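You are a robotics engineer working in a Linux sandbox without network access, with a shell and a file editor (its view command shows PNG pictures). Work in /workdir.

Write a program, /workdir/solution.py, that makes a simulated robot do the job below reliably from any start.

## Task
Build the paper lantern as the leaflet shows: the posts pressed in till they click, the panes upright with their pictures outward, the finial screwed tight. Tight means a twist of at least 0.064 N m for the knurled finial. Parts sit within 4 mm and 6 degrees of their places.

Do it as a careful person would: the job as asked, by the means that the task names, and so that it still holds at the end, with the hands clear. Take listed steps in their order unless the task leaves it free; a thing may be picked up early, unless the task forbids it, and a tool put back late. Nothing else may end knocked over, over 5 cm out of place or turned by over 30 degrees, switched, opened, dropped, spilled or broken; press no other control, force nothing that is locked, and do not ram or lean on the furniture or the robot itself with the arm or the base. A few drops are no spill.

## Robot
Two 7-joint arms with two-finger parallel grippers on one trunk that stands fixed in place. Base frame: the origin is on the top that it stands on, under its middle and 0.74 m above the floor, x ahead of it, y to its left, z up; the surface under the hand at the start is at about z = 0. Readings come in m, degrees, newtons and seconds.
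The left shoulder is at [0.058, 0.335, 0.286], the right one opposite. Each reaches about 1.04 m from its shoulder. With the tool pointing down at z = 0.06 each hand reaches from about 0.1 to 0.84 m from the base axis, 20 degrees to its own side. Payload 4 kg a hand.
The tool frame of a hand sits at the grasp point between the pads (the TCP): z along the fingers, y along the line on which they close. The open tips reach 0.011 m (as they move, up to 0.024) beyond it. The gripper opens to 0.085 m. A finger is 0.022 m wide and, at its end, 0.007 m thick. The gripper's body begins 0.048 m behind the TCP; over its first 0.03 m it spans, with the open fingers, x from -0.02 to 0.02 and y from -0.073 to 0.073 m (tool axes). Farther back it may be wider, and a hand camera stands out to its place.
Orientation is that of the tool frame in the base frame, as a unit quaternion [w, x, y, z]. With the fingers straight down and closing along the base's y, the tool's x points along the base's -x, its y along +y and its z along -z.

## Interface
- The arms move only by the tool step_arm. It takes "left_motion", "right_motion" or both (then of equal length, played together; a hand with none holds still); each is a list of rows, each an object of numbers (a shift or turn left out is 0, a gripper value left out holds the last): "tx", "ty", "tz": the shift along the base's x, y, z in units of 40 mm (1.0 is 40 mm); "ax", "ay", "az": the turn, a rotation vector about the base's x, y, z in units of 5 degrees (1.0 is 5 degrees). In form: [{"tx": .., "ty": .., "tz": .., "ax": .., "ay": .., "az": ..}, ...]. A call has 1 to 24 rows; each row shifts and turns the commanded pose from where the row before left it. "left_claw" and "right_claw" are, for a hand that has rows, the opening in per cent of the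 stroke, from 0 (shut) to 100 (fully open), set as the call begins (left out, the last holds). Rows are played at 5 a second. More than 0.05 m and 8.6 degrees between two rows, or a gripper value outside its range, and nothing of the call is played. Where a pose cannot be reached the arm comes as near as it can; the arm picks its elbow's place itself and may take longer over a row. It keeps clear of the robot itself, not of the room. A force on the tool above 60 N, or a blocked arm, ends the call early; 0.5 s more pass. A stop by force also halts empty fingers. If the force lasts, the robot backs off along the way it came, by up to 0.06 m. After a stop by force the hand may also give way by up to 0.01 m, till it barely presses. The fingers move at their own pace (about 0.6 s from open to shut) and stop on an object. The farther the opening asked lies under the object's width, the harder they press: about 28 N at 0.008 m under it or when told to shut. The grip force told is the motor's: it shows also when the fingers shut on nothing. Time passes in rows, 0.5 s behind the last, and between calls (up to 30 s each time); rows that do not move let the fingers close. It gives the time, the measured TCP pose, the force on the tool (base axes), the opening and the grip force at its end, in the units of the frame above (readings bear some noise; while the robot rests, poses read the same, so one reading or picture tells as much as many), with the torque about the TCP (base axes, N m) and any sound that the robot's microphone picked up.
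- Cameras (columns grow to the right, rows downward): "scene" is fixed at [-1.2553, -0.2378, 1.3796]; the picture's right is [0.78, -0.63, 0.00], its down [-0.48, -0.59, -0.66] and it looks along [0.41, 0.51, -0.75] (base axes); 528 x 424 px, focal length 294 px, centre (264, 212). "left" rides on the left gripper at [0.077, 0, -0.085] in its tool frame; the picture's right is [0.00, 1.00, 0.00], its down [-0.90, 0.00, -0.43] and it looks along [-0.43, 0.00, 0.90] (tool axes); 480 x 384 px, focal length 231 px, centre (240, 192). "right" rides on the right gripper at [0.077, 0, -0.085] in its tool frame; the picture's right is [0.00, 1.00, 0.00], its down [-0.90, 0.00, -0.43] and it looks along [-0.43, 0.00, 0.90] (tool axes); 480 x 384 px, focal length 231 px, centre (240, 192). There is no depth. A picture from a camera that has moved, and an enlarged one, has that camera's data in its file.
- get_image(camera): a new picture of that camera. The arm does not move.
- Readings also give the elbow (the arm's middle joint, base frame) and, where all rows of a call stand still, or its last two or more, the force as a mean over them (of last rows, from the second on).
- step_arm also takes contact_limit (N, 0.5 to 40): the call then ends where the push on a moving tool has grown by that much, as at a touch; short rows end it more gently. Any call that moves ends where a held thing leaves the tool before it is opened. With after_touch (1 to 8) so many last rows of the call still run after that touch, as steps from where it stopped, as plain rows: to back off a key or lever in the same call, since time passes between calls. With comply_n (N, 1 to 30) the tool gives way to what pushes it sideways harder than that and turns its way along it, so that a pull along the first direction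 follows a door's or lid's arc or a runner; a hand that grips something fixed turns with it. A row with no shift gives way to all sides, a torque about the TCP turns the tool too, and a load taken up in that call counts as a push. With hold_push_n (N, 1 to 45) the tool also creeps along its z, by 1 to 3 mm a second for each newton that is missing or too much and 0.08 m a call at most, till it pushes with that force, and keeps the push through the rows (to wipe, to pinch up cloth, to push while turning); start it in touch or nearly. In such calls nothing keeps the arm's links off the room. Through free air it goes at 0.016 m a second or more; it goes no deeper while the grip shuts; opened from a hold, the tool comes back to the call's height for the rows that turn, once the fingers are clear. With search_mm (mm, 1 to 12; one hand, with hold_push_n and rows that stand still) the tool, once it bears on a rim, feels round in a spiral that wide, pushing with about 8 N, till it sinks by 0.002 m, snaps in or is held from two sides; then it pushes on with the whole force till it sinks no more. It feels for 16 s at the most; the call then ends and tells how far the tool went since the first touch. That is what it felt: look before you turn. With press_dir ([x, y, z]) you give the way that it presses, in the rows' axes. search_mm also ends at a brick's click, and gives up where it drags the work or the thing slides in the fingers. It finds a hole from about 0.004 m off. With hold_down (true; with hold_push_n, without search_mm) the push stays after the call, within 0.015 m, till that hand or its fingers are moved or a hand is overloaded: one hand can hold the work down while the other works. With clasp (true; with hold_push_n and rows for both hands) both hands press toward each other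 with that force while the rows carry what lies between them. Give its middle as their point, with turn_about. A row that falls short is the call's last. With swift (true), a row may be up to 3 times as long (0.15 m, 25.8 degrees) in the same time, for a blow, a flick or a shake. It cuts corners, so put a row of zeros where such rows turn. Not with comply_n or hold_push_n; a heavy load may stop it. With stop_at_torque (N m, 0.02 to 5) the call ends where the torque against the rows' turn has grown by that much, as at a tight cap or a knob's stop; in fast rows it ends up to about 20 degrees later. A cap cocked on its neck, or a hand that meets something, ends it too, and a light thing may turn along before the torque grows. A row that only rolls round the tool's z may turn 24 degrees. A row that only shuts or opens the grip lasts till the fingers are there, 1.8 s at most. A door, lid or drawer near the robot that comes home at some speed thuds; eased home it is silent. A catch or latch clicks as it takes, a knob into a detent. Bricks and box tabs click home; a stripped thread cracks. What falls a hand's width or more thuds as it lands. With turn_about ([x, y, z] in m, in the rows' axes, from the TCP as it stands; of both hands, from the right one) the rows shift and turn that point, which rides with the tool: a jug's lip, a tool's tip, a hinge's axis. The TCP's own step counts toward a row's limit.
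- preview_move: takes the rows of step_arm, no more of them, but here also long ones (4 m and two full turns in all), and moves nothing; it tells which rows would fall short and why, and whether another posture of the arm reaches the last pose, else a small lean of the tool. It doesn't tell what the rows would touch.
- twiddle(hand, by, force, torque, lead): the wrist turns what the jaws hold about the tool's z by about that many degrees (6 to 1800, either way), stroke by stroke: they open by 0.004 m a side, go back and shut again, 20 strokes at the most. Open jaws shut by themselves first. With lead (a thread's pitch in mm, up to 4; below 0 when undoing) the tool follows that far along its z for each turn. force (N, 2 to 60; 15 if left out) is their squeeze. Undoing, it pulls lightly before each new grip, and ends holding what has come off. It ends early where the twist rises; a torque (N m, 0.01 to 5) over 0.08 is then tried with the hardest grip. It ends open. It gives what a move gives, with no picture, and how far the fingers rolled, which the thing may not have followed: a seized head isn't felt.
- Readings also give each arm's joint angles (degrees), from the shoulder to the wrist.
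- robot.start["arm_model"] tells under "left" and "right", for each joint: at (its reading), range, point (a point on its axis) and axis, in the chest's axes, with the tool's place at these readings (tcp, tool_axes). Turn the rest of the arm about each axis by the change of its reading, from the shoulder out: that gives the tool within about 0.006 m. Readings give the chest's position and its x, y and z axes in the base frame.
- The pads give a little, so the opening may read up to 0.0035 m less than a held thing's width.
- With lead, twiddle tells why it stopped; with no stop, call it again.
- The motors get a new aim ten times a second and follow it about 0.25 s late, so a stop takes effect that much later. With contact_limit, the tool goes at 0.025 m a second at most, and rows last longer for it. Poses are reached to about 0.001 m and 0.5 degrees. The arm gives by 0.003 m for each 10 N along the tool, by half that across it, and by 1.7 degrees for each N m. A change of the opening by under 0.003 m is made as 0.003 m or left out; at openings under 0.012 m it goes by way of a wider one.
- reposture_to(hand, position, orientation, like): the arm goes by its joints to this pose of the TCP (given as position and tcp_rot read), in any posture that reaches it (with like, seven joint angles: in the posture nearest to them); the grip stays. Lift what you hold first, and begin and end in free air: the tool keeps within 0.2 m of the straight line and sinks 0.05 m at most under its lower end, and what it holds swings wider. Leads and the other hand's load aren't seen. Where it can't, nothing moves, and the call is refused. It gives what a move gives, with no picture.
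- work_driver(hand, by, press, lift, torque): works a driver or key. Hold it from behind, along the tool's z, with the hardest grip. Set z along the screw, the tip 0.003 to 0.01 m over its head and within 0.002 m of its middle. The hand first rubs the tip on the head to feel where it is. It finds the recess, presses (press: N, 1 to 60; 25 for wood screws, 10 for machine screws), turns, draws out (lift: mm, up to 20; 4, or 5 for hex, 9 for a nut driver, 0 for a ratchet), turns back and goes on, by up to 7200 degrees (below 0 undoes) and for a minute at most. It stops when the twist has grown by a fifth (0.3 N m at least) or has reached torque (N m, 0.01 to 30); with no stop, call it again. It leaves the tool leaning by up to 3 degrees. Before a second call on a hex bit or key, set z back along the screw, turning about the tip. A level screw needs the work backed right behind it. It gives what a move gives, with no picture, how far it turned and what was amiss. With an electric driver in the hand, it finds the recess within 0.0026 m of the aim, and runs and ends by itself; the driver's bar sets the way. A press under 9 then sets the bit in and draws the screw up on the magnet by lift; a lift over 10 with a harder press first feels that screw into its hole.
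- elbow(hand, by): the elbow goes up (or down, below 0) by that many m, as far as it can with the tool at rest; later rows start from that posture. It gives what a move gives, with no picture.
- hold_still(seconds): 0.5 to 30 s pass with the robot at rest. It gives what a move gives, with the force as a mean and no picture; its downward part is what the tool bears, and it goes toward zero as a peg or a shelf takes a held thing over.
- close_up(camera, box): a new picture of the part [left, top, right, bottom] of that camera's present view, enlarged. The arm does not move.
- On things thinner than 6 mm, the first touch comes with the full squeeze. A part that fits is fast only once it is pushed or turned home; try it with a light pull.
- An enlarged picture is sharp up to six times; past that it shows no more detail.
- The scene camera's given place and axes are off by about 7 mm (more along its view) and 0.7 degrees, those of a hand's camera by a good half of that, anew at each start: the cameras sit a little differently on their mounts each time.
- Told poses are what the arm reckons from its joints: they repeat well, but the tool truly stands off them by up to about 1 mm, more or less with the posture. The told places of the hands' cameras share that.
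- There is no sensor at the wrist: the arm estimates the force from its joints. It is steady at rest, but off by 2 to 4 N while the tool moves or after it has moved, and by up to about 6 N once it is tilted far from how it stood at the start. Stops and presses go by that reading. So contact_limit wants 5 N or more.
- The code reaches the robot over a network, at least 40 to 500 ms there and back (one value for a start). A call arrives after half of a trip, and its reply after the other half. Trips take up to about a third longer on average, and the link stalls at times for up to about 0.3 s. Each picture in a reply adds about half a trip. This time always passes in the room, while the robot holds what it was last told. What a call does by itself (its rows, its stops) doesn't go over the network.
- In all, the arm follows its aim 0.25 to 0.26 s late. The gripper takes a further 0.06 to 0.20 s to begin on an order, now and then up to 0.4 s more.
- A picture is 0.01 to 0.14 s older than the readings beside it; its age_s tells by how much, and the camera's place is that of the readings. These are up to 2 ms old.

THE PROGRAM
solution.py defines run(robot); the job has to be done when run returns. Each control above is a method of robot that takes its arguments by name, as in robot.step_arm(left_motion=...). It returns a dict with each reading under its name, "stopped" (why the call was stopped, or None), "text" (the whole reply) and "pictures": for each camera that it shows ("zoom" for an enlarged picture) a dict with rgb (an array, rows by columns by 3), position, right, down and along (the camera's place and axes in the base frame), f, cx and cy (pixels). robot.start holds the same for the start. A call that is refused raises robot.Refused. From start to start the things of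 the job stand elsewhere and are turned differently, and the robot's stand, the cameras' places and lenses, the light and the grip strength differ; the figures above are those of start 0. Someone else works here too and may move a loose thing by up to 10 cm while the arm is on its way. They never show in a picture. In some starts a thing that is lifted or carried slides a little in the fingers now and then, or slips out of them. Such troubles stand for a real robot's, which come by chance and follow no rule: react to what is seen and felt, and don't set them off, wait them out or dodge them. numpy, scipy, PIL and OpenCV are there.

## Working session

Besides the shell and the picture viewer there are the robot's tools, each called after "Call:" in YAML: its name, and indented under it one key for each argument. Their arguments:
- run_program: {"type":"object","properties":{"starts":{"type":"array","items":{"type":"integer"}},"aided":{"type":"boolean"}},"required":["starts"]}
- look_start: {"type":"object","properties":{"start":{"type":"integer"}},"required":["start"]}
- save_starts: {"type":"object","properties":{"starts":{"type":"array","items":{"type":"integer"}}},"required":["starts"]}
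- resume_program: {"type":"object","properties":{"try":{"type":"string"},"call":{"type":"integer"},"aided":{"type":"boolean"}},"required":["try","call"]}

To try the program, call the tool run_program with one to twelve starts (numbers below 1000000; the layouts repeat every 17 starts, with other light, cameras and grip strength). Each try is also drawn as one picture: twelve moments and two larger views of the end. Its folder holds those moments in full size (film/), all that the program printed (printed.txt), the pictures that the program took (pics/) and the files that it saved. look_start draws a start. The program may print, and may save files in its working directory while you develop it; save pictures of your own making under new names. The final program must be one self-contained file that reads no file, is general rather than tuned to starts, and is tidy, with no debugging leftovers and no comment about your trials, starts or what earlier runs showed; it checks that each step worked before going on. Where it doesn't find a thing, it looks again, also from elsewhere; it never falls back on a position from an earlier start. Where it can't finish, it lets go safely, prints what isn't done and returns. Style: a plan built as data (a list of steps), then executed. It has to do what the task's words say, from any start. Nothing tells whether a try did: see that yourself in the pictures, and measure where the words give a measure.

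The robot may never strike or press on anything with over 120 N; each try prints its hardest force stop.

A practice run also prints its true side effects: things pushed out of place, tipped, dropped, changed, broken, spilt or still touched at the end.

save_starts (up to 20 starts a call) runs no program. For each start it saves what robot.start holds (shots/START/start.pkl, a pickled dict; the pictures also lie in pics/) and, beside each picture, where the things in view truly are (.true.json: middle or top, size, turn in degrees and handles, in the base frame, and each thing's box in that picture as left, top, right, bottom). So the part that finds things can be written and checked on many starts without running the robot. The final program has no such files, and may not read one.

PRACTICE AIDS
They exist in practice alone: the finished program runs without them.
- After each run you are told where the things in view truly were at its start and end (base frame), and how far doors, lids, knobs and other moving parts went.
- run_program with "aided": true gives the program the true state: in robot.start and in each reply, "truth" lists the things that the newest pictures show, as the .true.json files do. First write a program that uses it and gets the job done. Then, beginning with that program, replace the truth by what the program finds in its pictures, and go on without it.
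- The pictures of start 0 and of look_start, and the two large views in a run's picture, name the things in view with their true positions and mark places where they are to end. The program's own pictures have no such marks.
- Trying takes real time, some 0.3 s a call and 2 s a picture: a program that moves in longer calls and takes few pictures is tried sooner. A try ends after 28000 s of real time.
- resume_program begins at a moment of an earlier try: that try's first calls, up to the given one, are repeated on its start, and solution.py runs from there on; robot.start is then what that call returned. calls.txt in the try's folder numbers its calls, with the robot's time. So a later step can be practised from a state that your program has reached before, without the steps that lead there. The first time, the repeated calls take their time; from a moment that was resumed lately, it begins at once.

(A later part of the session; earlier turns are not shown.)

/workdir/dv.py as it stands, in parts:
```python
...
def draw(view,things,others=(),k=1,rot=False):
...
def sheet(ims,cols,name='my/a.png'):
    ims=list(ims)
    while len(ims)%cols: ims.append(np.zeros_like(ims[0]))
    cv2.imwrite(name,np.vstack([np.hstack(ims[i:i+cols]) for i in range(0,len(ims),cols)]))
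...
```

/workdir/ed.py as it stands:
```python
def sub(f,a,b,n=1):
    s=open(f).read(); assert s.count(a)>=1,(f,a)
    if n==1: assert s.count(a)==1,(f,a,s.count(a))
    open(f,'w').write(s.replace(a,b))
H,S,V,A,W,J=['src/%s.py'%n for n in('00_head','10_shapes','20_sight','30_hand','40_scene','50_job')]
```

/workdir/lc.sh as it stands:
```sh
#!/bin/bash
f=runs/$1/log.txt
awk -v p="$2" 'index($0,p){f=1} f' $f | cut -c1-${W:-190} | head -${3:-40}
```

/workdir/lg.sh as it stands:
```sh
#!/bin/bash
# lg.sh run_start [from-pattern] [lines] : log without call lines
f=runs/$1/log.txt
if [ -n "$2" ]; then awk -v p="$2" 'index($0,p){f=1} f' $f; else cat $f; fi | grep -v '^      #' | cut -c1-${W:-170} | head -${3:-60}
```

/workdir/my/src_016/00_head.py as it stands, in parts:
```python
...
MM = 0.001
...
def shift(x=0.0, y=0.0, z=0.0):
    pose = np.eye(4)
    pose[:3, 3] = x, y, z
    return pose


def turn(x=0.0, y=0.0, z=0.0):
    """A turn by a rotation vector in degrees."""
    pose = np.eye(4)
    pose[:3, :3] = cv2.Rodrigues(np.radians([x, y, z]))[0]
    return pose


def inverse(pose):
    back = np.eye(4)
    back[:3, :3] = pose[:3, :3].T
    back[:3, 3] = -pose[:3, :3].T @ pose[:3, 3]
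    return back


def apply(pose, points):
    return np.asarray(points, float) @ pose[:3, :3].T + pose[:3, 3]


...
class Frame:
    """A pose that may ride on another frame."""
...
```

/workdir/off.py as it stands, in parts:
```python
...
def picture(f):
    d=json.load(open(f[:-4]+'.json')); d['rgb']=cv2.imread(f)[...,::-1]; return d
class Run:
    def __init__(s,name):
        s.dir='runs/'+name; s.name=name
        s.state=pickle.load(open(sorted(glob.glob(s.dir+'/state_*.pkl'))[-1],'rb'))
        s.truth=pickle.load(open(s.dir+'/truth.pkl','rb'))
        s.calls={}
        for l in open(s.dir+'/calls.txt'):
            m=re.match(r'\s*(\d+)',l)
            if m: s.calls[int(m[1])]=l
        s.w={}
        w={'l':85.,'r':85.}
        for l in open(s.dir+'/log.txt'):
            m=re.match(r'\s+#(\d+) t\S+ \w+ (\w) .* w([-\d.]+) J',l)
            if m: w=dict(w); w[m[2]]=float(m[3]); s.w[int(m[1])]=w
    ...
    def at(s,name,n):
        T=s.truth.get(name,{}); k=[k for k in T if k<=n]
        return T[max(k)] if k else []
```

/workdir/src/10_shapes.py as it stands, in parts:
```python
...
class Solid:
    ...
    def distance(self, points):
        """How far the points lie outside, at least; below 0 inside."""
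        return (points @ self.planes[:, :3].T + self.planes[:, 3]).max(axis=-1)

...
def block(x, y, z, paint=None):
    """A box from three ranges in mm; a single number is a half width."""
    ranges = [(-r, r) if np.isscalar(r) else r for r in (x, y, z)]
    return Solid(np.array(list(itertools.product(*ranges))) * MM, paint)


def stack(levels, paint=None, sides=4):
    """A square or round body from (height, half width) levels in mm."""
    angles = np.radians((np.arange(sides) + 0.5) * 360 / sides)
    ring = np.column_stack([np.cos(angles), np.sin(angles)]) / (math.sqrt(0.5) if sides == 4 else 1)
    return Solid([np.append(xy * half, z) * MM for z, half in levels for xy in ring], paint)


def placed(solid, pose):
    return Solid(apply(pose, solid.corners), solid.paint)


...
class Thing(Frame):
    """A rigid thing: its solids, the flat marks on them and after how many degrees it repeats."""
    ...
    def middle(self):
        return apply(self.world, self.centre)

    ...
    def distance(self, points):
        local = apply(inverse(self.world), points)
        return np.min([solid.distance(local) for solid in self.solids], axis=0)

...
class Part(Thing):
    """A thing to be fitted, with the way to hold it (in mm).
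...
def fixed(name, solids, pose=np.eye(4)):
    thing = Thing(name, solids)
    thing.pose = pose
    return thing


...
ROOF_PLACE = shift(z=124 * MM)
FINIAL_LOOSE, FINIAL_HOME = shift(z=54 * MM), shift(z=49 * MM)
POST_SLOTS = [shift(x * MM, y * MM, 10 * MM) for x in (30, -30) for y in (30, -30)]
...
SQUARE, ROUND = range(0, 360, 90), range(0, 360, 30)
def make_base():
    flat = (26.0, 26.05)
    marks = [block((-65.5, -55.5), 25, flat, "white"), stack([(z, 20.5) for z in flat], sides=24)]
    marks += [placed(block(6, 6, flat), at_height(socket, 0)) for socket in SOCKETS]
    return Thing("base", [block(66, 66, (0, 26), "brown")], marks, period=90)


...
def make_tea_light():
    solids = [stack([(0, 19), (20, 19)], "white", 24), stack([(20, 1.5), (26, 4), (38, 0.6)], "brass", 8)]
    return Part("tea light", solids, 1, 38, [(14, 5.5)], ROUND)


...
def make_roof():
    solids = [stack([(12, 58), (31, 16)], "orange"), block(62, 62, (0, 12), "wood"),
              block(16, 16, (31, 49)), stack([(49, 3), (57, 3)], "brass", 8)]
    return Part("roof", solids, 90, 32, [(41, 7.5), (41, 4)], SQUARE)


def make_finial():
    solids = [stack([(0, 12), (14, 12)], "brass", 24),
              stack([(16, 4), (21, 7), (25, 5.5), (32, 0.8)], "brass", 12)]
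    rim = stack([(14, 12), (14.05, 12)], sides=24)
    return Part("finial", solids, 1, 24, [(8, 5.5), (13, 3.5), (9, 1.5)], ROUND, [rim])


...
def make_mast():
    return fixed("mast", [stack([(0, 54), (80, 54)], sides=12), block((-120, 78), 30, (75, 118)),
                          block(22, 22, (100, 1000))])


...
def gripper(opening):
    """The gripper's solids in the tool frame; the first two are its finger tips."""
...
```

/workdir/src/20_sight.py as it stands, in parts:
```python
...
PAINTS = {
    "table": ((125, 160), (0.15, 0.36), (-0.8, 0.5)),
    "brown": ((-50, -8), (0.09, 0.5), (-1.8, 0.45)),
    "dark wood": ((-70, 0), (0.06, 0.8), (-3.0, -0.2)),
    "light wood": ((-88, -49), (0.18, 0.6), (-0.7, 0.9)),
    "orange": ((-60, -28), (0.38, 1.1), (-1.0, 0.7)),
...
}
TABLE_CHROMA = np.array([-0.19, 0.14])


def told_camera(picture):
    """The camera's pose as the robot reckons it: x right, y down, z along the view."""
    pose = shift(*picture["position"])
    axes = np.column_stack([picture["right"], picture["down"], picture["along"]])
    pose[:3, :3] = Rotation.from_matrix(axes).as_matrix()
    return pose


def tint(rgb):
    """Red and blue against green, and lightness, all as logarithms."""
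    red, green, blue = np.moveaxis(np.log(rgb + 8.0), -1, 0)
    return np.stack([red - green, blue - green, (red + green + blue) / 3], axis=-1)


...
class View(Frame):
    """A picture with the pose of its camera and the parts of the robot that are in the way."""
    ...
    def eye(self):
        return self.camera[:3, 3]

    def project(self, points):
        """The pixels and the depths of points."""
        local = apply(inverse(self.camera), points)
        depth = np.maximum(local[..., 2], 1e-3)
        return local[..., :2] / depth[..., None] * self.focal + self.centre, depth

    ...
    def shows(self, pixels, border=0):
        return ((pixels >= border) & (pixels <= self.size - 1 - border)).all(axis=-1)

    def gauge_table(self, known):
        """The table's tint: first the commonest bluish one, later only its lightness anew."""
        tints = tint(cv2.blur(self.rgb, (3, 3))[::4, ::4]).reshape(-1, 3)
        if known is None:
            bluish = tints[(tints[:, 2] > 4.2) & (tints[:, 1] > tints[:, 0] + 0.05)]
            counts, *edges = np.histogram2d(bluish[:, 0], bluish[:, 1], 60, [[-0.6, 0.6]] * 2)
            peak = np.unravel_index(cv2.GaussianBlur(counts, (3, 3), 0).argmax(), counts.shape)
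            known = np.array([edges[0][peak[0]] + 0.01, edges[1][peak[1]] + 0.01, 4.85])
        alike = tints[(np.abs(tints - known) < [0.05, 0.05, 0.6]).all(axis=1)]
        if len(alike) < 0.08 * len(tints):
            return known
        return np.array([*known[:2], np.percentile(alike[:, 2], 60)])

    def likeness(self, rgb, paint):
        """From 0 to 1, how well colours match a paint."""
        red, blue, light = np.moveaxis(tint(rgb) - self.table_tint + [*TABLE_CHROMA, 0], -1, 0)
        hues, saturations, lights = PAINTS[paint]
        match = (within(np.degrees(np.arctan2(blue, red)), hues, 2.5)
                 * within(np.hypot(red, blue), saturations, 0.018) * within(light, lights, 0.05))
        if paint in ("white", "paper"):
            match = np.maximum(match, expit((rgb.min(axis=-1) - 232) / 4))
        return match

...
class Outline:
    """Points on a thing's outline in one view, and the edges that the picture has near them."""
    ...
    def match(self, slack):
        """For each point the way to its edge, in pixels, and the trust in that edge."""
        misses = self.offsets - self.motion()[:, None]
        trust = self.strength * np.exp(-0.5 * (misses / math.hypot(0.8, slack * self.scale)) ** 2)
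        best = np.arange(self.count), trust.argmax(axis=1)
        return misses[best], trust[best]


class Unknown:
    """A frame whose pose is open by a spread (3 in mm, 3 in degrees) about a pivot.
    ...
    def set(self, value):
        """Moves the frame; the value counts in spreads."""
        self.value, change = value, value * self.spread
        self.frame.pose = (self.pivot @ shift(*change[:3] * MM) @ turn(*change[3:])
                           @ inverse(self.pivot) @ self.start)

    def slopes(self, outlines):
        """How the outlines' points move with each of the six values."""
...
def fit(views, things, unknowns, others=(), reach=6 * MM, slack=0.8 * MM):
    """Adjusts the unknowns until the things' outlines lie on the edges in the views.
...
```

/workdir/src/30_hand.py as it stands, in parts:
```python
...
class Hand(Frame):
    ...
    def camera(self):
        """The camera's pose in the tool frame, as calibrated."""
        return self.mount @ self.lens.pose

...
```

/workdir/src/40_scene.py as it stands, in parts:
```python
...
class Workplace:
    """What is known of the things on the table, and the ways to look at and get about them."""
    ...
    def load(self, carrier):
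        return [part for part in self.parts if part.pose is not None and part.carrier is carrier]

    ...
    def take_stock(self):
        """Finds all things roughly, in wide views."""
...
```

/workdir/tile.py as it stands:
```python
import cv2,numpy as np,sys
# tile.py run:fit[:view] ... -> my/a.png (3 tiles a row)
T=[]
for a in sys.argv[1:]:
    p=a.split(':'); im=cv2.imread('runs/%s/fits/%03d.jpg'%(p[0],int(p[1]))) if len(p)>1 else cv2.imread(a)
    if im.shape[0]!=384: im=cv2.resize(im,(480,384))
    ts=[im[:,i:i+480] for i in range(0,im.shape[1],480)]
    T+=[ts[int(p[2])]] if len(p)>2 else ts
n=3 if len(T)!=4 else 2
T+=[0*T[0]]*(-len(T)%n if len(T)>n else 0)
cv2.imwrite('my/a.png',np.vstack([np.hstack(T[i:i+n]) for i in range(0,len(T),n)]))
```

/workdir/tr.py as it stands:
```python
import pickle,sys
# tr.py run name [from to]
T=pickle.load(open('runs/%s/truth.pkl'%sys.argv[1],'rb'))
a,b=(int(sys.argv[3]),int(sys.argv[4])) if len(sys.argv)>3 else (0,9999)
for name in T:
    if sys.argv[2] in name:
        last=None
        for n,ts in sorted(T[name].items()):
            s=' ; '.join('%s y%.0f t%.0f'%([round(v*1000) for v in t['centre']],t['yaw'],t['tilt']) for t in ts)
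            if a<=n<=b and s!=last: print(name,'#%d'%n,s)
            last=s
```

```bash
cd /workdir && python3 - <<'E'
s=open('off.py').read()
a=s.index("        s.calls={}"); b=s.index("    def at(")
s=s[:a]+'''        ns=[int(l.split()[0]) for l in open(s.dir+'/calls.txt') if 'get_image' in l or 'close_up' in l]
        fs=sorted((f for f in glob.glob(s.dir+'/pics/*.png') if not os.path.basename(f).startswith('000')),key=lambda f:int(os.path.basename(f).split('_')[0]))
        s.pic=dict(zip(ns,fs)); s.w={}; w={'l':(85.,None),'r':(85.,None)}
        for l in open(s.dir+'/log.txt'):
            m=re.match(r'\\s+#(\\d+) t\\S+ \\w+ (\\w) .* P(\\[.*?\\]) .* w([-\\d.]+) J',l)
            if m: w=dict(w); w[m[2]]=(float(m[4]),np.array(eval(m[3]))*MM); s.w[int(m[1])]=w
    def view(s,n):
        p=picture(s.pic[n]); w=s.w[max(k for k in s.w if k<n)]
        h=int(np.argmin([9 if w[k][1] is None else abs(np.linalg.norm(w[k][1]-p['position'])-.115) for k in 'lr']))
        lens,tint_,mount=s.state['hands'][h]; opening=max(0,w['lr'[h]][0]*MM)
        tool=told_camera(p)@inverse(mount)
        v=View(p,Frame(lens),[fixed('g',gripper(opening),tool)],tint_); v.tool=tool; v.h=h; v.n=n; v.opening=opening; return v
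'''+s[b:]
open('off.py','w').write(s)
E
cat > o_exp.py <<'E'
import glob,cv2,numpy as np
R={}
for d in sorted(glob.glob('runs/0*_start*'))+sorted(glob.glob('shots/*')):
    for h in('left','right'):
        f=glob.glob(d+'/pics/000_%s.png'%h)
        if not f: continue
        im=cv2.imread(f[0])[...,::-1].reshape(-1,3).astype(float)
        b=im[(im[:,2]>im[:,0]*1.15)&(im[:,1]>im[:,0]*1.05)&(im[:,1]>30)]
        R[d.split('start')[-1].split('/')[-1]+h[0]]=tuple(np.median(b,0).astype(int).tolist()) if len(b)>3000 else (0,0,0)
a=sorted(R.items(),key=lambda x:x[1][1]); print(len(a),a[:6],a[-6:])
E
python3 o_exp.py
cat > o_shape.py <<'E'
from off import *
import sys
name,maker={'f':('knurled finial',make_finial),'t':('battery tea light',make_tea_light),'r':('lantern roof',make_roof)}[sys.argv[1]]
D=[]
for d in sorted(glob.glob('runs/01[67]_*')):
    r=Run(d[5:])
    if '137' in d: continue
    k=0
    for n in r.pic:
        ts=r.truth.get(name,{}).get(n)
        if not ts or 'zoom' not in r.pic[n]: continue
        t=ts[0]; th=maker(); c=np.array(t['centre'])
        if t['tilt']>1 and t['tilt']<89: continue
        if c[2]>.035 and not(sys.argv[1]=='r' and abs(c[2]-.153)<.002): continue
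        v=r.view(n)
        px,dep=v.project(c)
        if not v.shows(px,80) or th.radius*v.focal/dep<90: continue
        rots=[turn(z=t['yaw'])] if t['tilt']<=1 else [turn(z=a)@turn(y=90) for a in range(0,360,15)]
        best=(0,)
        for R in rots:
            th.pose=shift(*c)@R@shift(*-th.centre)
            s=fit([v],[th],[Unknown(th,(1.5,1.5,1,0,0,6 if len(rots)>1 else 1 if th.period>1 else 0),shift(*c))],(),5*MM)[th]
            if s>best[0]: best=(s,th.pose)
        if best[0]>.4:
            v.maps={}; D.append((d[5:],n,best[1],c,len(rots)>1)); k+=1
        if k>=8: break
    print(d,k,flush=True)
pickle.dump(D,open('my/shape_%s.pkl'%sys.argv[1],'wb'))
E
(python3 o_shape.py f | tr '\n' ' ' &  python3 o_shape.py t | tr '\n' ' '; python3 o_shape.py r | tr '\n' ' '; wait) 2>&1 | sed 's/runs.0//g;s/_start/_/g'
```

```text
138 [('151l', (76, 94, 112)), ('109l', (76, 101, 120)), ('107l', (82, 103, 121)), ('801l', (85, 103, 118)), ('104r', (85, 104, 120)), ('4l', (86, 104, 121))] [('122r', (124, 144, 158)), ('819r', (123, 144, 159)), ('8r', (120, 145, 165)), ('2l', (128, 151, 168)), ('135r', (123, 154, 174)), ('137r', (203, 252, 255))]
16_119 0 16_120 0 16_121 2 16_123 0 16_127 1 16_130 0 16_132 0 16_134 0 17_136 2 17_138 0 17_140 2 17_142 8 17_147 2 17_149 0 17_151 2 16_119 0 16_120 0 16_121 3 16_123 2 16_127 8 16_130 0 16_132 0 16_134 0 17_136 8 17_138 0 17_140 7 17_142 0 17_147 8 17_149 0 17_151 7 16_119 8 16_120 8 16_121 8 16_123 8 16_127 8 16_130 5 16_132 8 16_134 8 17_136 8 17_138 8 17_140 8 17_142 6 17_147 8 17_149 8 17_151 8 
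```

```bash
cd /workdir && cat > o_shape2.py <<'E'
from off import *
import sys
K=sys.argv[1]
D=pickle.load(open('my/shape_%s.pkl'%K,'rb'))
runs={}; V=[]
for rn,n,pose,c,lying in D:
    r=runs.setdefault(rn,None) or Run(rn); runs[rn]=r
    V.append([r.view(n),pose,c,lying])
# spec: list of (levels, paint, sides, is_mark) built from a parameter dict
if K=='f':
    P=dict(R=12,h=14,n0=16,r0=4,z1=19.5,r1=6.6,z2=22.5,r2=6.8,z3=26,r3=5,z4=32,r4=.8,Rm=12)
    free=['R','h','r0','r1','r2','r3','z4','r4','Rm']
    def spec(P): return [([(0,P['R']),(P['h'],P['R'])],'brass',24,0),([(P['n0'],P['r0']),(P['z1'],P['r1']),(P['z2'],P['r2']),(P['z3'],P['r3']),(P['z4'],P['r4'])],'brass',16,0),([(P['h'],P['Rm']),(P['h']+.05,P['Rm'])],None,24,1)]
if K=='t':
    P=dict(R=19,h=20,n0=20,r0=1.5,z1=26,r1=4.5,z2=32,r2=3.2,z3=38,r3=1,Rm=19)
    free=['R','h','r0','r1','z1','r2','z3','r3','Rm']
    def spec(P): return [([(0,P['R']),(P['h'],P['R'])],'white',24,0),([(P['h'],P['r0']),(P['z1'],P['r1']),(P['z2'],P['r2']),(P['z3'],P['r3'])],'brass',12,0),([(P['h'],P['Rm']),(P['h']+.05,P['Rm'])],None,24,1)]
if K=='r':
    P=dict(R=62,h=12,r0=58,z1=31,r1=16,rb=16,zb0=31,zb=49,rs=3,zs=57)
    free=['R','h','r0','z1','rb','zb0','zb','rs','zs']
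    def spec(P): return [([(P['h'],P['r0']),(P['z1'],P['r1'])],'orange',4,0),([(0,P['R']),(P['h'],P['R'])],'wood',4,0),([(P['zb0'],P['rb']),(P['zb'],P['rb'])],None,4,0),([(P['zb'],P['rs']),(P['zs'],P['rs'])],'brass',8,0)]
P.update(eval(sys.argv[2]) if len(sys.argv)>2 else {})
def make(P):
    S=spec(P); return Thing('x',[stack(*s[:3]) for s in S if not s[3]],[stack(*s[:3]) for s in S if s[3]])
def warp(pts,S0,S1,th):
    d=np.abs([s.distance(pts) for s in th.solids+th.marks]); d[len(th.solids):]-=1e-7; own=d.argmin(0); out=pts.copy()
    for i,(a,b) in enumerate(zip(S0,S1)):
        m=own==i; z=pts[m,2]/MM; za,ra=np.array(a[0]).T; zb,rb=np.array(b[0]).T
        out[m,:2]*=(np.interp(z,za,rb)/np.interp(z,za,ra))[:,None]; out[m,2]=np.interp(z,za,zb)*MM
    return out
for it in range(int(sys.argv[3]) if len(sys.argv)>3 else 7):
    th=make(P); N=len(free); H=np.eye(N)*.5; g=np.zeros(N); sup=[]; res=[]; offs=[]
    slack=.5*MM if it<4 else .3*MM
    for e in V:
        v,pose,c,lying=e; th.pose=pose
        u=Unknown(th,(1.5,1.5,1.,0,0,5 if lying else 1 if K=='r' else 0),shift(*c),roam=0)
        u.start=shift(*c)@shift(*-pose[:3,3])@pose@shift(z=-{'f':16,'t':19,'r':28.5}[K]*MM)
        u.set(np.zeros(6)); u.roam=1
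        fit([v],[th],[u],(),4*MM,.6*MM)
        o=Outline(v,th,[],2.5*MM); m,tr=o.match(slack); A=u.slopes([o]); B=[]
        for k in free:
            q=warp(o.points,spec(P),spec({**P,k:P[k]+.1}),th)
            B.append(((v.project(apply(th.world,q))[0]-o.pixels)*o.normals).sum(1)/.1)
        B=np.array(B).T; w=tr/(max(1,o.count/16)*(.1+(.15*MM*o.scale)**2))
        AA=A.T*w@A+np.eye(6); AB=A.T*w@B; a=A.T*w@m-u.value
        H+=B.T*w@B-AB.T@np.linalg.solve(AA,AB); g+=B.T*w@m-AB.T@np.linalg.solve(AA,a)
        sup.append((tr>.2).mean()); e[1]=th.pose; offs.append((u.value*u.spread)[:3]@v.camera[:3,:3])
    d=np.linalg.solve(H,g)
    for k,x in zip(free,d): P[k]=round(P[k]+1.5*float(x),2)
    print(it,'sup %.3f'%np.mean(sup),'cam off',np.mean(offs,0).round(2),np.std(offs,0).round(2),P if it>4 else '',flush=True)
th=make(P); ims=[]
for v,pose,c,lying in V[::max(1,len(V)//6)][:6]:
    th.pose=pose; px=v.project(th.extent)[0]; ims.append(draw(v,[th],k=1,rot=True))
sheet(ims,3,'my/s_%s.png'%K)
E
(python3 o_shape2.py f | tail -4 &  python3 o_shape2.py t | tail -2; python3 o_shape2.py r | tail -3; wait) 2>&1
```

```text
5 sup 0.923 cam off [ 0.02  0.07 -0.05] [0.6  0.6  0.46] {'R': 19.1, 'h': 18.4, 'n0': 20, 'r0': 2.23, 'z1': 25.9, 'r1': 4.87, 'z2': 32, 'r2': 2.91, 'z3': 38.02, 'r3': 0.8, 'Rm': 19.07}
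6 sup 0.922 cam off [ 0.02  0.06 -0.01] [0.6  0.61 0.45] {'R': 19.1, 'h': 18.38, 'n0': 20, 'r0': 2.25, 'z1': 25.9, 'r1': 4.87, 'z2': 32, 'r2': 2.9, 'z3': 37.99, 'r3': 0.81, 'Rm': 19.07}
4 sup 0.893 cam off [ 0.24 -0.37 -0.02] [0.62 0.63 0.49] 
5 sup 0.892 cam off [ 0.23 -0.36 -0.08] [0.62 0.63 0.52] {'R': 61.6, 'h': 13.02, 'r0': 58.33, 'z1': 31.0, 'r1': 16, 'rb': 15.71, 'zb0': 29.26, 'zb': 47.98, 'rs': 3.01, 'zs': 56.17}
6 sup 0.889 cam off [ 0.23 -0.41 -0.14] [0.62 0.63 0.55] {'R': 61.7, 'h': 12.85, 'r0': 58.19, 'z1': 31.0, 'r1': 16, 'rb': 15.73, 'zb0': 29.26, 'zb': 47.87, 'rs': 3.03, 'zs': 56.06}
3 sup 0.917 cam off [-0.12  0.09 -0.06] [0.57 0.62 0.82] 
4 sup 0.883 cam off [-0.11  0.12  0.07] [0.54 0.59 0.83] 
5 sup 0.883 cam off [-0.11  0.12  0.1 ] [0.54 0.59 0.8 ] {'R': 11.69, 'h': 15.17, 'n0': 16, 'r0': 3.55, 'z1': 19.5, 'r1': 5.41, 'z2': 22.5, 'r2': 6.7, 'z3': 26, 'r3': 5.71, 'z4': 31.77, 'r4': 0.91, 'Rm': 11.23}
6 sup 0.882 cam off [-0.11  0.12  0.11] [0.54 0.59 0.79] {'R': 11.69, 'h': 15.17, 'n0': 16, 'r0': 3.54, 'z1': 19.5, 'r1': 5.42, 'z2': 22.5, 'r2': 6.69, 'z3': 26, 'r3': 5.71, 'z4': 31.77, 'r4': 0.91, 'Rm': 11.23}
```

```bash
cd /workdir && python3 - <<'E'
import pickle
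t=pickle.load(open('/workdir/runs/017_start136/truth.pkl','rb'))
for k in ('lantern roof','knurled finial','battery tea light','grooved post','star pane','lantern base','post rack','pane rack'):
    ks=sorted(t[k]); print({a:b for a,b in t[k][ks[0]][0].items()}, t[k][ks[-1]][0].get('foot_top_z'))
import cv2,numpy as np
cv2.imwrite('my/a.png',np.vstack([cv2.imread('my/s_f.png'),cv2.imread('my/s_r.png')[:384]]))
E
```

```text
{'name': 'lantern roof', 'centre': [0.211, -0.069, 0.029], 'size': [0.124, 0.124, 0.057], 'yaw': -117.0, 'tilt': 0, 'foot_top_z': [0.0, 0.057]} [0.124, 0.181]
{'name': 'knurled finial', 'centre': [0.209, -0.229, 0.012], 'size': [0.024, 0.024, 0.032], 'yaw': 171.0, 'tilt': 90, 'foot_top_z': [0.0, 0.024]} [0.172, 0.204]
{'name': 'battery tea light', 'centre': [0.337, 0.007, 0.019], 'size': [0.038, 0.038, 0.038], 'yaw': 74.0, 'tilt': 0, 'foot_top_z': [0.0, 0.038]} [0.02, 0.058]
{'name': 'grooved post', 'centre': [0.075, 0.158, 0.069], 'size': [0.018, 0.018, 0.118], 'yaw': -120.0, 'tilt': 0, 'foot_top_z': [0.01, 0.128]} [0.014, 0.132]
{'name': 'star pane', 'centre': [0.427, 0.345, 0.058], 'size': [0.079, 0.002, 0.104], 'yaw': -157.0, 'tilt': 3, 'foot_top_z': [0.006, 0.11]} [0.026, 0.13]
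{'name': 'lantern base', 'centre': [0.283, 0.141, 0.013], 'size': [0.132, 0.132, 0.026], 'yaw': -135.0, 'tilt': 0, 'foot_top_z': [0.0, 0.026]} [0.0, 0.026]
{'name': 'post rack', 'centre': [0.086, 0.117, 0.011], 'size': [0.104, 0.104, 0.022], 'yaw': -120.0, 'tilt': 0, 'foot_top_z': [0.0, 0.022]} [0.0, 0.022]
{'name': 'pane rack', 'centre': [0.359, 0.356, 0.011], 'size': [0.216, 0.116, 0.022], 'yaw': -157.0, 'tilt': 0, 'foot_top_z': [0.0, 0.022]} [0.0, 0.022]
```

View /workdir/my/a.png

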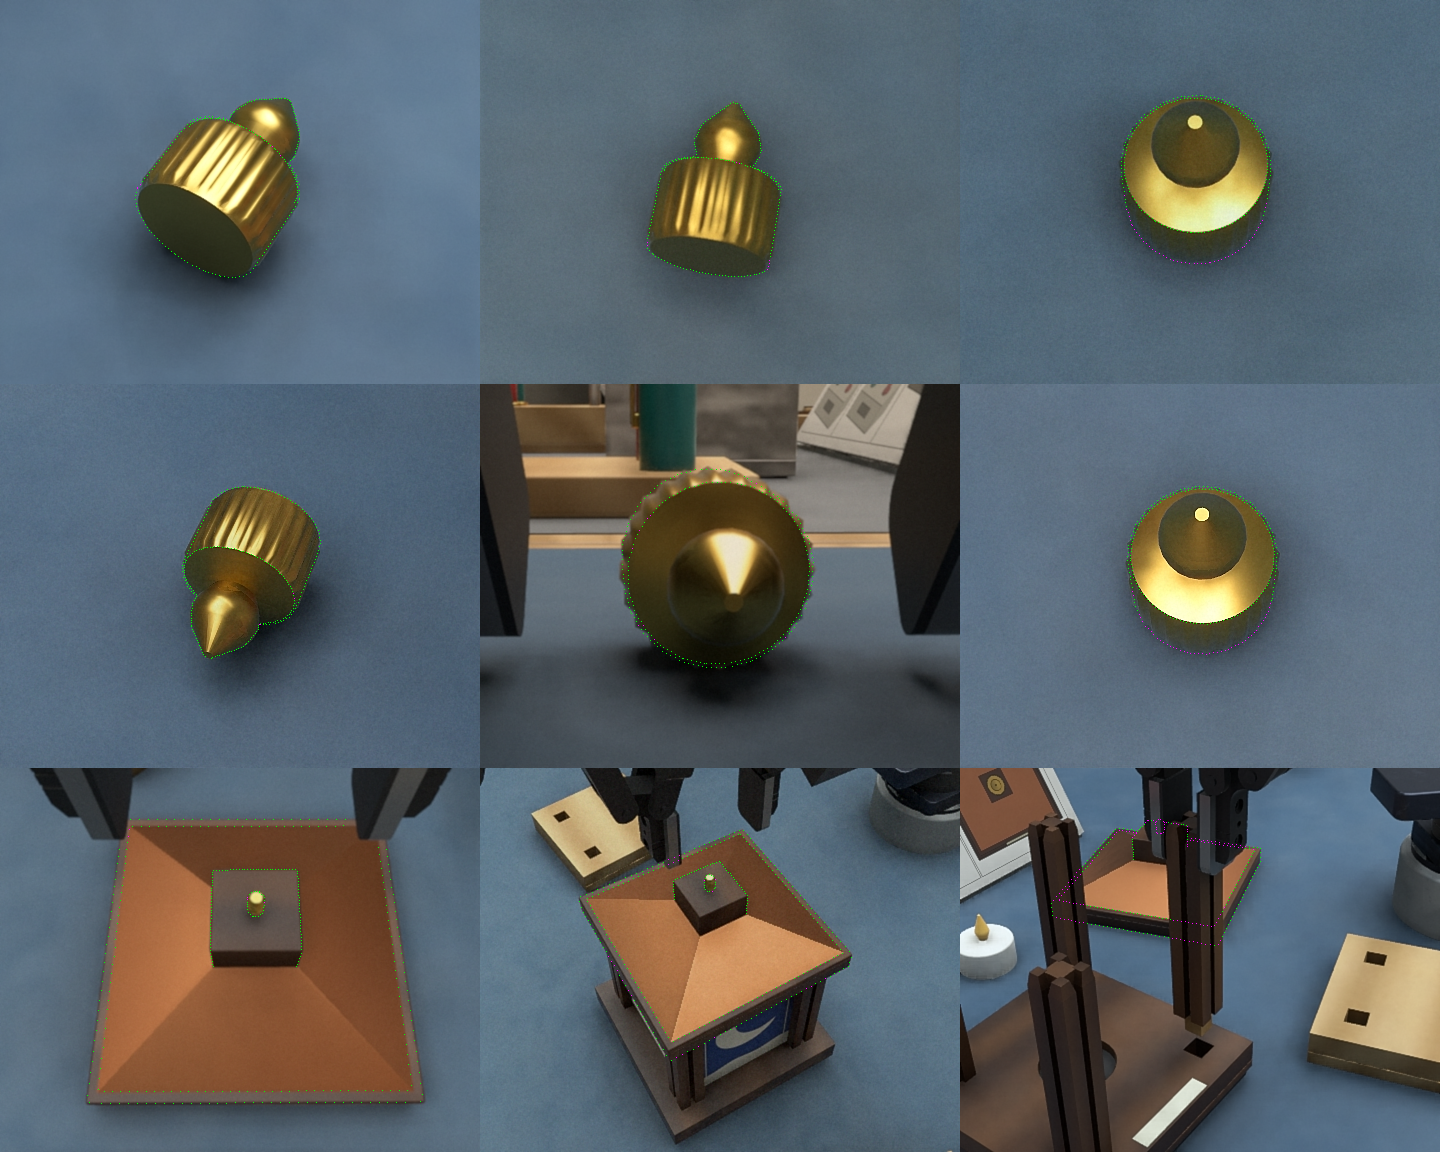

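```bash
cd /workdir && W=220 ./lg.sh 017_start151 'STEP finding the panes' 5;  W=200 ./lg.sh 017_start140 'STEP pressing in post 4' 34
```

```text
STEP finding the panes t491 call 293
   fit061 t512 pane rack 0.95 (181.1 4.3 0.3|y148.0 t0.0) | pane [-1.8,-1.2,0.3,0,0,-0.5] cpu0.0
   fit062 t512 house pane 0.90 (183.1 -65.0 6.3|y-32.1 t4.3) moon pane 0.84  tree pane 0.87  star pane 0.92  | house[-0.4,-0.3,0,-0.1,-4.3,0] moon [3.5,0,-0.3,0,-5.4,0.1] tree [3.2,0.3,-0.6,0.4,-4.7,-0.8] star [-1.9,-0.3
STEP sliding in the house pane t512 call 303
   grasp house pane right pick (189.3 -69.1 106.0|y57.9 t175.7) strain 0.18 place (344.8 -200.0 127.6|y-90.0 t179.8) strain 0.01
STEP pressing in post 4 t348 call 211
   grasp post right pick (253.0 -339.4 133.8|y6.1 t165.1) strain 0.21 place (262.0 -43.2 136.6|y-0.1 t165.0) strain 0.00
   fit046 t354 post 0.92 (247.0 -340.5 10.7|y6.4 t0.4) | post[0.1,-0.4,0.1,0.1,-0.3,0.2] cpu0.0
   home_in [-0.6  0.7  0.3] -> [0.4 0.2 0.1] ang 0.15
   fit047 t359 post 0.92 (247.2 -340.7 11.1|y6.1 t0.5) | post[0.1,-0.1,0.4,0,-0.1,-0.2] cpu0.0
   fit048 t365 base 0.92 (301.7 -0.1 -0.4|y-0.5 t0.1) post 0.71  post 0.53  post 0.81  | base[1.3,-2.1,0,0,0,-0.3] cpu0.1
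   TROUBLE t371 the post has left the fingers
   fit049 t378 post rack 0.98 (272.9 -307.0 0.1|y6.5 t0.0) | post [0,-0.2,0,0,0,0.1] cpu0.1
   fit050 t378  |  cpu0.0
   search post (256.5 -44.6 0.0|y0.0 t0.0) 0.34
   search post (234.4 -44.9 9.0|y179.7 t90.0) 0.09
   search post (256.5 -44.6 0.0|y0.0 t0.0) 0.50
   fit051 t392 post 0.66 (256.8 -45.3 0.7|y3.2 t0.0) | post[0.3,-0.8,0.7,0,0,3.2] cpu0.1
   search post (200.2 -28.2 9.0|y-43.6 t90.0) 0.01
   grasp post left pick (256.8 -45.3 124.7|y-86.8 t180.0) strain 0.00 place (256.3 -45.0 137.5|y-90.5 t179.9) strain 0.00
   fit052 t408 post 0.69 (254.7 -45.2 0.6|y6.5 t0.0) | post[-2.1,0.1,-0.1,0,0,3.4] cpu0.0
   home_in [0.2 0.  0.3] -> [0.2 0.  0.3] ang 0.33
   fit053 t412 post 0.66 (253.4 -42.7 0.8|y12.4 t0.0) | post[-1.3,2.5,0.2,0,0,5.9] cpu0.0
   fit054 t417 base 0.81 (300.6 0.6 -0.4|y1.0 t0.1) post 0.89  post 0.79  post 0.00  | base[-1.1,0.7,0,0,0,1.5] cpu0.1
   fit055 t427 post 0.66 (257.2 -43.7 47.7|y1.2 t0.1) base 0.80  post 0.89  post 0.88  post 0.91  | base[0,0.1,0.4,-0.1,0,-0.1] View[-0.4,1.0,-1.2,0.1,0,0.1] post[-1.5,-0.4,-7.0,0,0.2,0] cpu0.2
   fit056 t429 post 0.91 (256.7 -44.4 49.6|y1.0 t0.1) base 0.79  post 0.90  post 0.90  post 0.91  | base[0,0.3,0.2,-0.1,0,0] View[-0.6,1.1,-1.0,0.1,0,0.2] post[-0.1,0.8,-8.1,-0.2,0.1,0.2] cpu0.2
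   fit057 t432 post 0.91 (257.2 -45.4 42.8|y0.7 t0.2) base 0.78  post 0.85  post 0.90  post 0.92  | base[-0.2,-0.4,0.5,-0.1,0,0] View[-0.7,1.0,-0.5,0,0.1,0.2] post[-0.2,0.1,-0.9,0.2,0.3,0.3] cpu0.2
   home_in [ 1.  -0.6  0.5] -> [-0.3 -0.1  0.3] ang 0.26
STEP setting in the tea light t463 call 283
   grasp tea light right pick (426.0 -36.0 31.0|y-0.0 t180.0) strain 0.00 place (300.4 0.6 51.6|y0.9 t179.9) strain 0.13
   fit058 t474 tea light 0.61 (425.4 -31.4 -0.1|y0.0 t0.0) | tea l[-0.6,4.6,-0.1,0,0,0] cpu0.0
   home_in [0.7 0.6 1. ] -> [-0.1 -0.3  0.8] ang 0.36
   fit059 t479 tea light 0.54 (424.8 -31.6 -0.4|y0.0 t0.0) | tea l[-0.6,-0.2,-0.2,0,0,0] cpu0.0
   fit060 t485 base 0.83 (300.8 -0.2 0.6|y0.9 t0.1) post 0.83  post 0.69  post 0.89  post 0.90  | base[0.4,-0.7,0,0,0,0] cpu0.1
   fit061 t495 tea light 0.42 (300.7 -0.5 42.3|y0.7 t3.0) base 0.93  post 0.94  post 0.85  post 0.88  post 0.81  | base[0,-0.1,1.3,0,0.1,0.2] View[0,-1.4,1.2,-0.2,0.1,0] tea l[-1.6,0.6,-1.3,0,2.8,0] c
   TROUBLE t495 the tea light and its place are not seen clearly
   fit062 t499 base 0.92 (301.0 -0.1 2.0|y0.8 t0.1) post 0.86  post 0.73  post 0.91  post 0.90  | base[0.2,0.2,0,0,0,-0.2] cpu0.1
   fit063 t506 tea light 0.55 (299.7 0.1 44.8|y1.2 t2.6) base 0.86  post 0.94  post 0.87  post 0.88  post 0.79  | base[-0.3,-0.1,-1.0,0.1,-0.1,0.3] View[-0.4,-1.4,0.7,-0.1,0,0] tea l[-0.8,-0.5,-1.1,0.
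   home_in [ 0.8 -0.   0.9] -> [-0.1  0.1 -1. ] ang 0.20
```

```bash
cd /workdir && W=260 ./lc.sh 017_start140 'fit047' 9; python3 tr.py 017_start140 post 218 232 | cut -c1-260; python3 tile.py 017_start151:62 017_start140:48 017_start140:51
```

```text
   fit047 t359 post 0.92 (247.2 -340.7 11.1|y6.1 t0.5) | post[0.1,-0.1,0.4,0,-0.1,-0.2] cpu0.0
      #221 t361.2 step r n4 {'right_claw': 0.0} P[252.5, -340.0, 133.8] F[-0.1, -0.9, 0.4] w18.0 J-21,15,-24,132,9,49,-4 
      #222 t362.8 step r n5  P[253.0, -340.0, 164.0] F[0.0, -1.4, -2.1] w18.0 J-22,11,-25,130,7,56,-1 
      #224 t365.4 step r n9  P[260.8, -42.1, 279.5] F[1.3, -2.7, 1.3] w18.0 J16,20,-40,95,0,78,-55 
   fit048 t365 base 0.92 (301.7 -0.1 -0.4|y-0.5 t0.1) post 0.71  post 0.53  post 0.81  | base[1.3,-2.1,0,0,0,-0.3] cpu0.1
      #226 t370.8 step r n24 {'contact_limit': 8.0} P[263.3, -44.7, 170.1] F[0.6, -2.4, 0.6] w0.0 J18,28,-38,107,5,60,-57 stopped in row 23 (right hand): the held thing left the tool; the commanded pose is now the measured one
   TROUBLE t371 the post has left the fingers
      #227 t371.9 step r n2  P[263.4, -45.2, 185.2] F[2.1, -2.4, -2.6] w0.0 J18,26,-38,106,4,62,-57 
      #229 t374.4 step r n7 {'right_claw': 100.0} P[354.9, -304.8, 173.3] F[1.6, -0.2, 0.5] w85.2 J-20,21,-31,114,10,61,-16 
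grooved post #221 [345, 45, 73] y-90 t0 ; [255, 45, 73] y-90 t0 ; [246, -341, 69] y-83 t0 ; [345, -45, 73] y-91 t0
grooved post #222 [345, 45, 73] y-90 t0 ; [255, 45, 73] y-90 t0 ; [246, -340, 99] y-83 t0 ; [345, -45, 73] y-91 t0
grooved post #224 [345, 45, 73] y-90 t0 ; [255, 45, 73] y-90 t0 ; [254, -42, 215] y-90 t1 ; [345, -45, 73] y-91 t0
grooved post #226 [345, 45, 73] y-90 t0 ; [255, 45, 73] y-90 t0 ; [255, -45, 74] y-90 t1 ; [345, -45, 73] y-91 t0
grooved post #227 [345, 45, 73] y-90 t0 ; [255, 45, 73] y-90 t0 ; [255, -45, 74] y-90 t0 ; [345, -45, 73] y-91 t0
```

View /workdir/my/a.png

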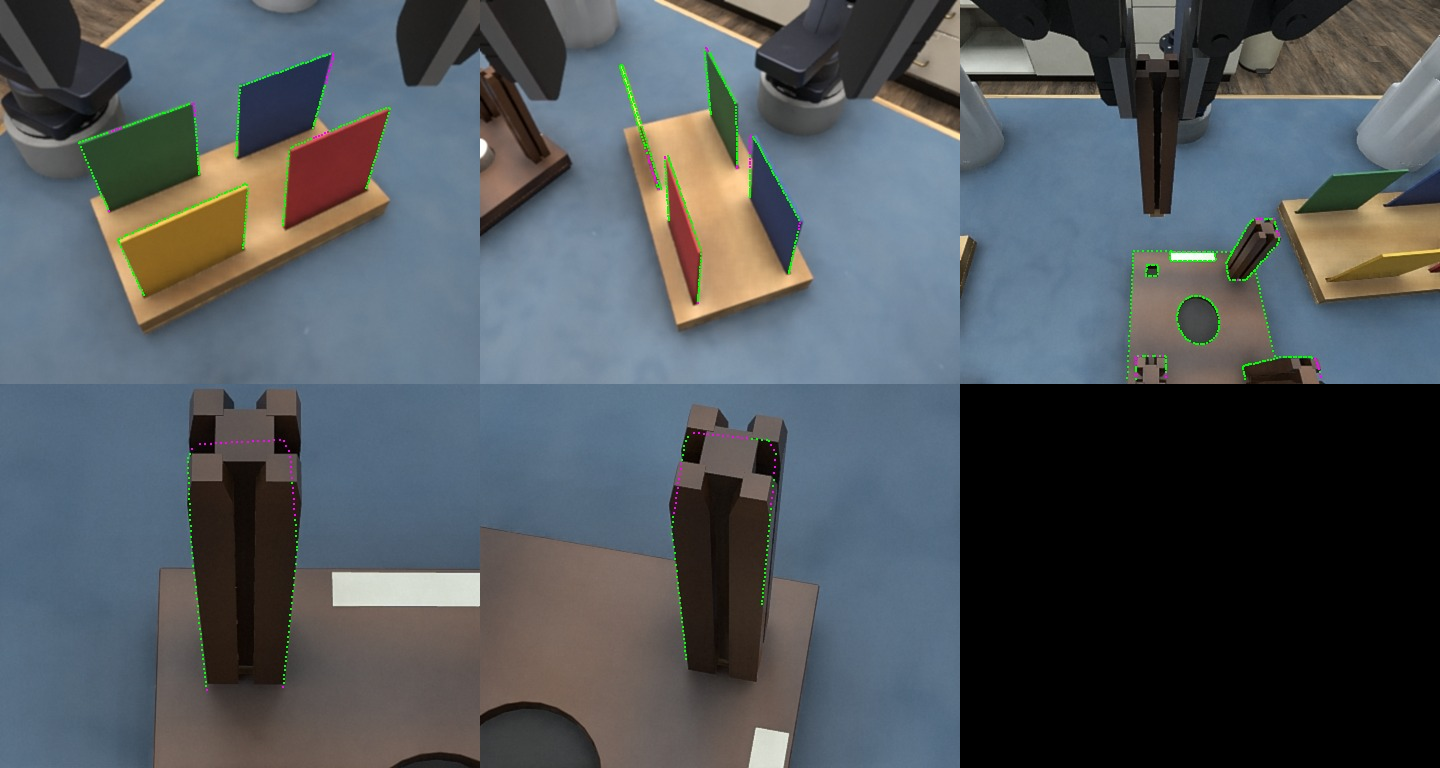

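```bash
cd /workdir && cp -r src my/src_017 && python3 - <<'E'
from ed import *
sub(S,'''    solids = [stack([(0, 19), (20, 19)], "white", 24), stack([(20, 1.5), (26, 4), (38, 0.6)], "brass", 8)]
    return Part("tea light", solids, 1, 38, [(14, 5.5)], ROUND)''','''    solids = [stack([(0, 19.1), (18.4, 19.1)], "white", 24),
              stack([(18.4, 2.2), (26, 4.9), (38, 0.8)], "brass", 12)]
    return Part("tea light", solids, 1, 38, [(13, 5.5)], ROUND, [disc(18.4, 19.1)])''')
sub(S,'''    solids = [stack([(12, 58), (31, 16)], "orange"), block(62, 62, (0, 12), "wood"),
              block(16, 16, (31, 49)), stack([(49, 3), (57, 3)], "brass", 8)]''','''    solids = [stack([(12.7, 58.2), (30.5, 16)], "orange"), block(61.8, 61.8, (0, 12.7), "wood"),
              block(15.8, 15.8, (29.5, 48)), stack([(48, 3), (56.5, 3)], "brass", 8)]''')
sub(S,'''    solids = [stack([(0, 12), (14, 12)], "brass", 24),
              stack([(16, 4), (21, 7), (25, 5.5), (32, 0.8)], "brass", 12)]
    rim = stack([(14, 12), (14.05, 12)], sides=24)
    return Part("finial", solids, 1, 24, [(8, 5.5), (13, 3.5), (9, 1.5)], ROUND, [rim])''','''    solids = [stack([(0, 11.75), (15.2, 11.75)], "brass", 24),
              stack([(16, 3.5), (22.5, 6.7), (26, 5.7), (31.8, 0.9)], "brass", 16)]
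    return Part("finial", solids, 1, 24, [(8, 5.5), (13, 3.5), (9, 1.5)], ROUND, [disc(15.2, 11.25)])''')
sub(S,'shift(z=54 * MM), shift(z=49 * MM)','shift(z=54 * MM), shift(z=48 * MM)')
sub(S,'''def placed(solid, pose):''','''def disc(height, radius):
    """A round, flat mark."""
    return stack([(height, radius), (height + 0.05, radius)], sides=24)


def placed(solid, pose):''')
sub(S,'''stack([(z, 20.5) for z in flat], sides=24)]''','''disc(26, 20.5)]''')

# clipped colours
sub(V,'''def tint(rgb):
    """Red and blue against green, and lightness, all as logarithms."""
    red, green, blue = np.moveaxis(np.log(rgb + 8.0), -1, 0)
''','''def tint(rgb, expected):
    """Red and blue against green, and lightness, all as logarithms.

    An overexposed channel is taken to be as bright as suits the expected red and blue.
    """
    logs, ideal = np.log(rgb + 8.0), np.array([expected[0], 0.0, expected[1]], np.float32)
    clipped = rgb > CLIPPED
    clipped &= ~clipped.all(axis=-1, keepdims=True)
    logs = np.where(clipped, (logs - ideal).max(axis=-1, keepdims=True) + ideal, logs)
    red, green, blue = np.moveaxis(logs, -1, 0)
''')
sub(V,'''TABLE_CHROMA = np.array([-0.19, 0.14])
''','''TABLE_CHROMA = np.array([-0.19, 0.14])
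CLIPPED = 249
''')
sub(V,'''        tints = tint(cv2.blur(self.rgb, (3, 3))[::4, ::4]).reshape(-1, 3)
        if known is None:
            bluish = tints[(tints[:, 2] > 4.2) & (tints[:, 1] > tints[:, 0] + 0.05)]
            counts, *edges = np.histogram2d(bluish[:, 0], bluish[:, 1], 60, [[-0.6, 0.6]] * 2)
            peak = np.unravel_index(cv2.GaussianBlur(counts, (3, 3), 0).argmax(), counts.shape)
            known = np.array([edges[0][peak[0]] + 0.01, edges[1][peak[1]] + 0.01, 4.85])
''','''        tints = tint(cv2.blur(self.rgb, (3, 3))[::4, ::4], TABLE_CHROMA).reshape(-1, 3)
        if known is None:
            bluish = tints[(tints[:, 2] > 3.6) & (tints[:, 1] > tints[:, 0] + 0.05)]
            counts, *edges = np.histogram2d(bluish[:, 0], bluish[:, 1], 60, [[-0.6, 0.6]] * 2)
            peak = np.unravel_index(cv2.GaussianBlur(counts, (3, 3), 0).argmax(), counts.shape)
            chroma = [edges[0][peak[0]] + 0.01, edges[1][peak[1]] + 0.01]
            known = np.array([*chroma, np.median(bluish[:, 2])])
''')
sub(V,'''        red, blue, light = np.moveaxis(tint(rgb) - self.table_tint + [*TABLE_CHROMA, 0], -1, 0)
        hues, saturations, lights = PAINTS[paint]
''','''        hues, saturations, lights = PAINTS[paint]
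        cast, hue = self.table_tint - [*TABLE_CHROMA, 0], math.radians(np.mean(hues))
        typical = np.clip(1.7 * saturations[0], 0, None) * np.array([math.cos(hue), math.sin(hue)])
        red, blue, light = np.moveaxis(tint(rgb, typical + cast[:2]) - cast, -1, 0)
''')
E
cat > o_over.py <<'E'
from off import *
import sys
exec(open('src/30_hand.py').read()); exec(open('src/40_scene.py').read())
for rn in sys.argv[1:]:
    r=Run(rn); ns=list(r.pic)[:4]
    r.state['hands']=[(np.eye(4),None,h[2]) for h in r.state['hands']]
    vs=[]
    for n in ns:
        v=r.view(n); r.state['hands'][v.h]=(np.eye(4),v.table_tint,r.state['hands'][v.h][2]); v.robot_parts+=[make_mast()]; vs.append(v)
    w=Workplace.__new__(Workplace)
    import types
    Rig_=Rig
    Rig=lambda robot:None
    w.__init__(None); Rig=Rig_
    w.survey=lambda:vs
    out=[]
    _s=search
    sc={}
    def search(views,thing,*a,_s=_s):
        p,s=_s(views,thing,*a); sc[thing.name]=max(s,sc.get(thing.name,-1)); return p,s
    w.take_stock(); search=_s
    for t,name in((w.leaflet,'leaflet'),(w.base,'lantern base'),(w.roof,'lantern roof'),(w.pane_rack,'pane rack'),(w.post_rack,'post rack'),(w.tea_light,'battery tea light'),(w.finial,'knurled finial')):
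        T=r.truth[name]; T=[x for k in sorted(T)[:8] for x in T[k]]
        e=-1 if t.pose is None else min(np.linalg.norm(t.middle[:2]-x['centre'][:2]) for x in T)*1000
        out.append('%s %.0f/%.2f'%(t.name[:6],e,sc.get(t.name,0)))
    print(rn,[v.table_tint.round(2).tolist() for v in vs[1::2]],' '.join(out),flush=True)
E
python3 o_over.py 017_start137 017_start136 017_start151 017_start140 & python3 o_over.py 017_start138 017_start142 017_start147 017_start149; wait
```

```text
017_start138 [[-0.15, 0.09, 4.86], [-0.15, 0.11, 4.74]] leafle 4/0.00 base 0/0.69 roof 4/0.59 pane r 3/0.63 post r 5/0.33 tea li 9/0.47 finial 4/0.44
017_start137 [[-0.19, 0.15, 4.82], [-0.19, 0.13, 5.59]] leafle 4/0.00 base 5/0.65 roof 2/0.31 pane r 3/0.68 post r 6/0.25 tea li 4/0.59 finial 1/0.56
017_start142 [[-0.17, 0.11, 4.78], [-0.21, 0.13, 4.95]] leafle 6/0.00 base 3/0.74 roof 6/0.58 pane r 6/0.67 post r 6/0.23 tea li 5/0.46 finial 7/0.57
017_start136 [[-0.25, 0.17, 4.83], [-0.19, 0.13, 4.83]] leafle 4/0.00 base 5/0.66 roof 2/0.48 pane r 3/0.35 post r 7/0.24 tea li 3/0.40 finial 3/0.50
017_start147 [[-0.21, 0.17, 4.92], [-0.17, 0.13, 4.95]] leafle 7/0.00 base 6/0.72 roof 5/0.52 pane r 3/0.57 post r 3/0.32 tea li 5/0.60 finial 7/0.59
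017_start151 [[-0.19, 0.15, 4.68], [-0.15, 0.11, 4.93]] leafle 4/0.00 base 5/0.66 roof 5/0.70 pane r 2/0.38 post r 4/0.52 tea li 4/0.23 finial 19/0.48
017_start149 [[-0.23, 0.17, 4.83], [-0.21, 0.13, 5.07]] leafle 8/0.00 base 10/0.68 roof 7/0.45 pane r 7/0.65 post r 6/0.28 tea li 9/0.32 finial 5/0.37
017_start140 [[-0.17, 0.13, 4.93], [-0.23, 0.17, 4.9]] leafle 6/0.00 base 4/0.61 roof 3/0.52 pane r 3/0.60 post r 5/0.42 tea li 7/0.22 finial 4/0.56
```

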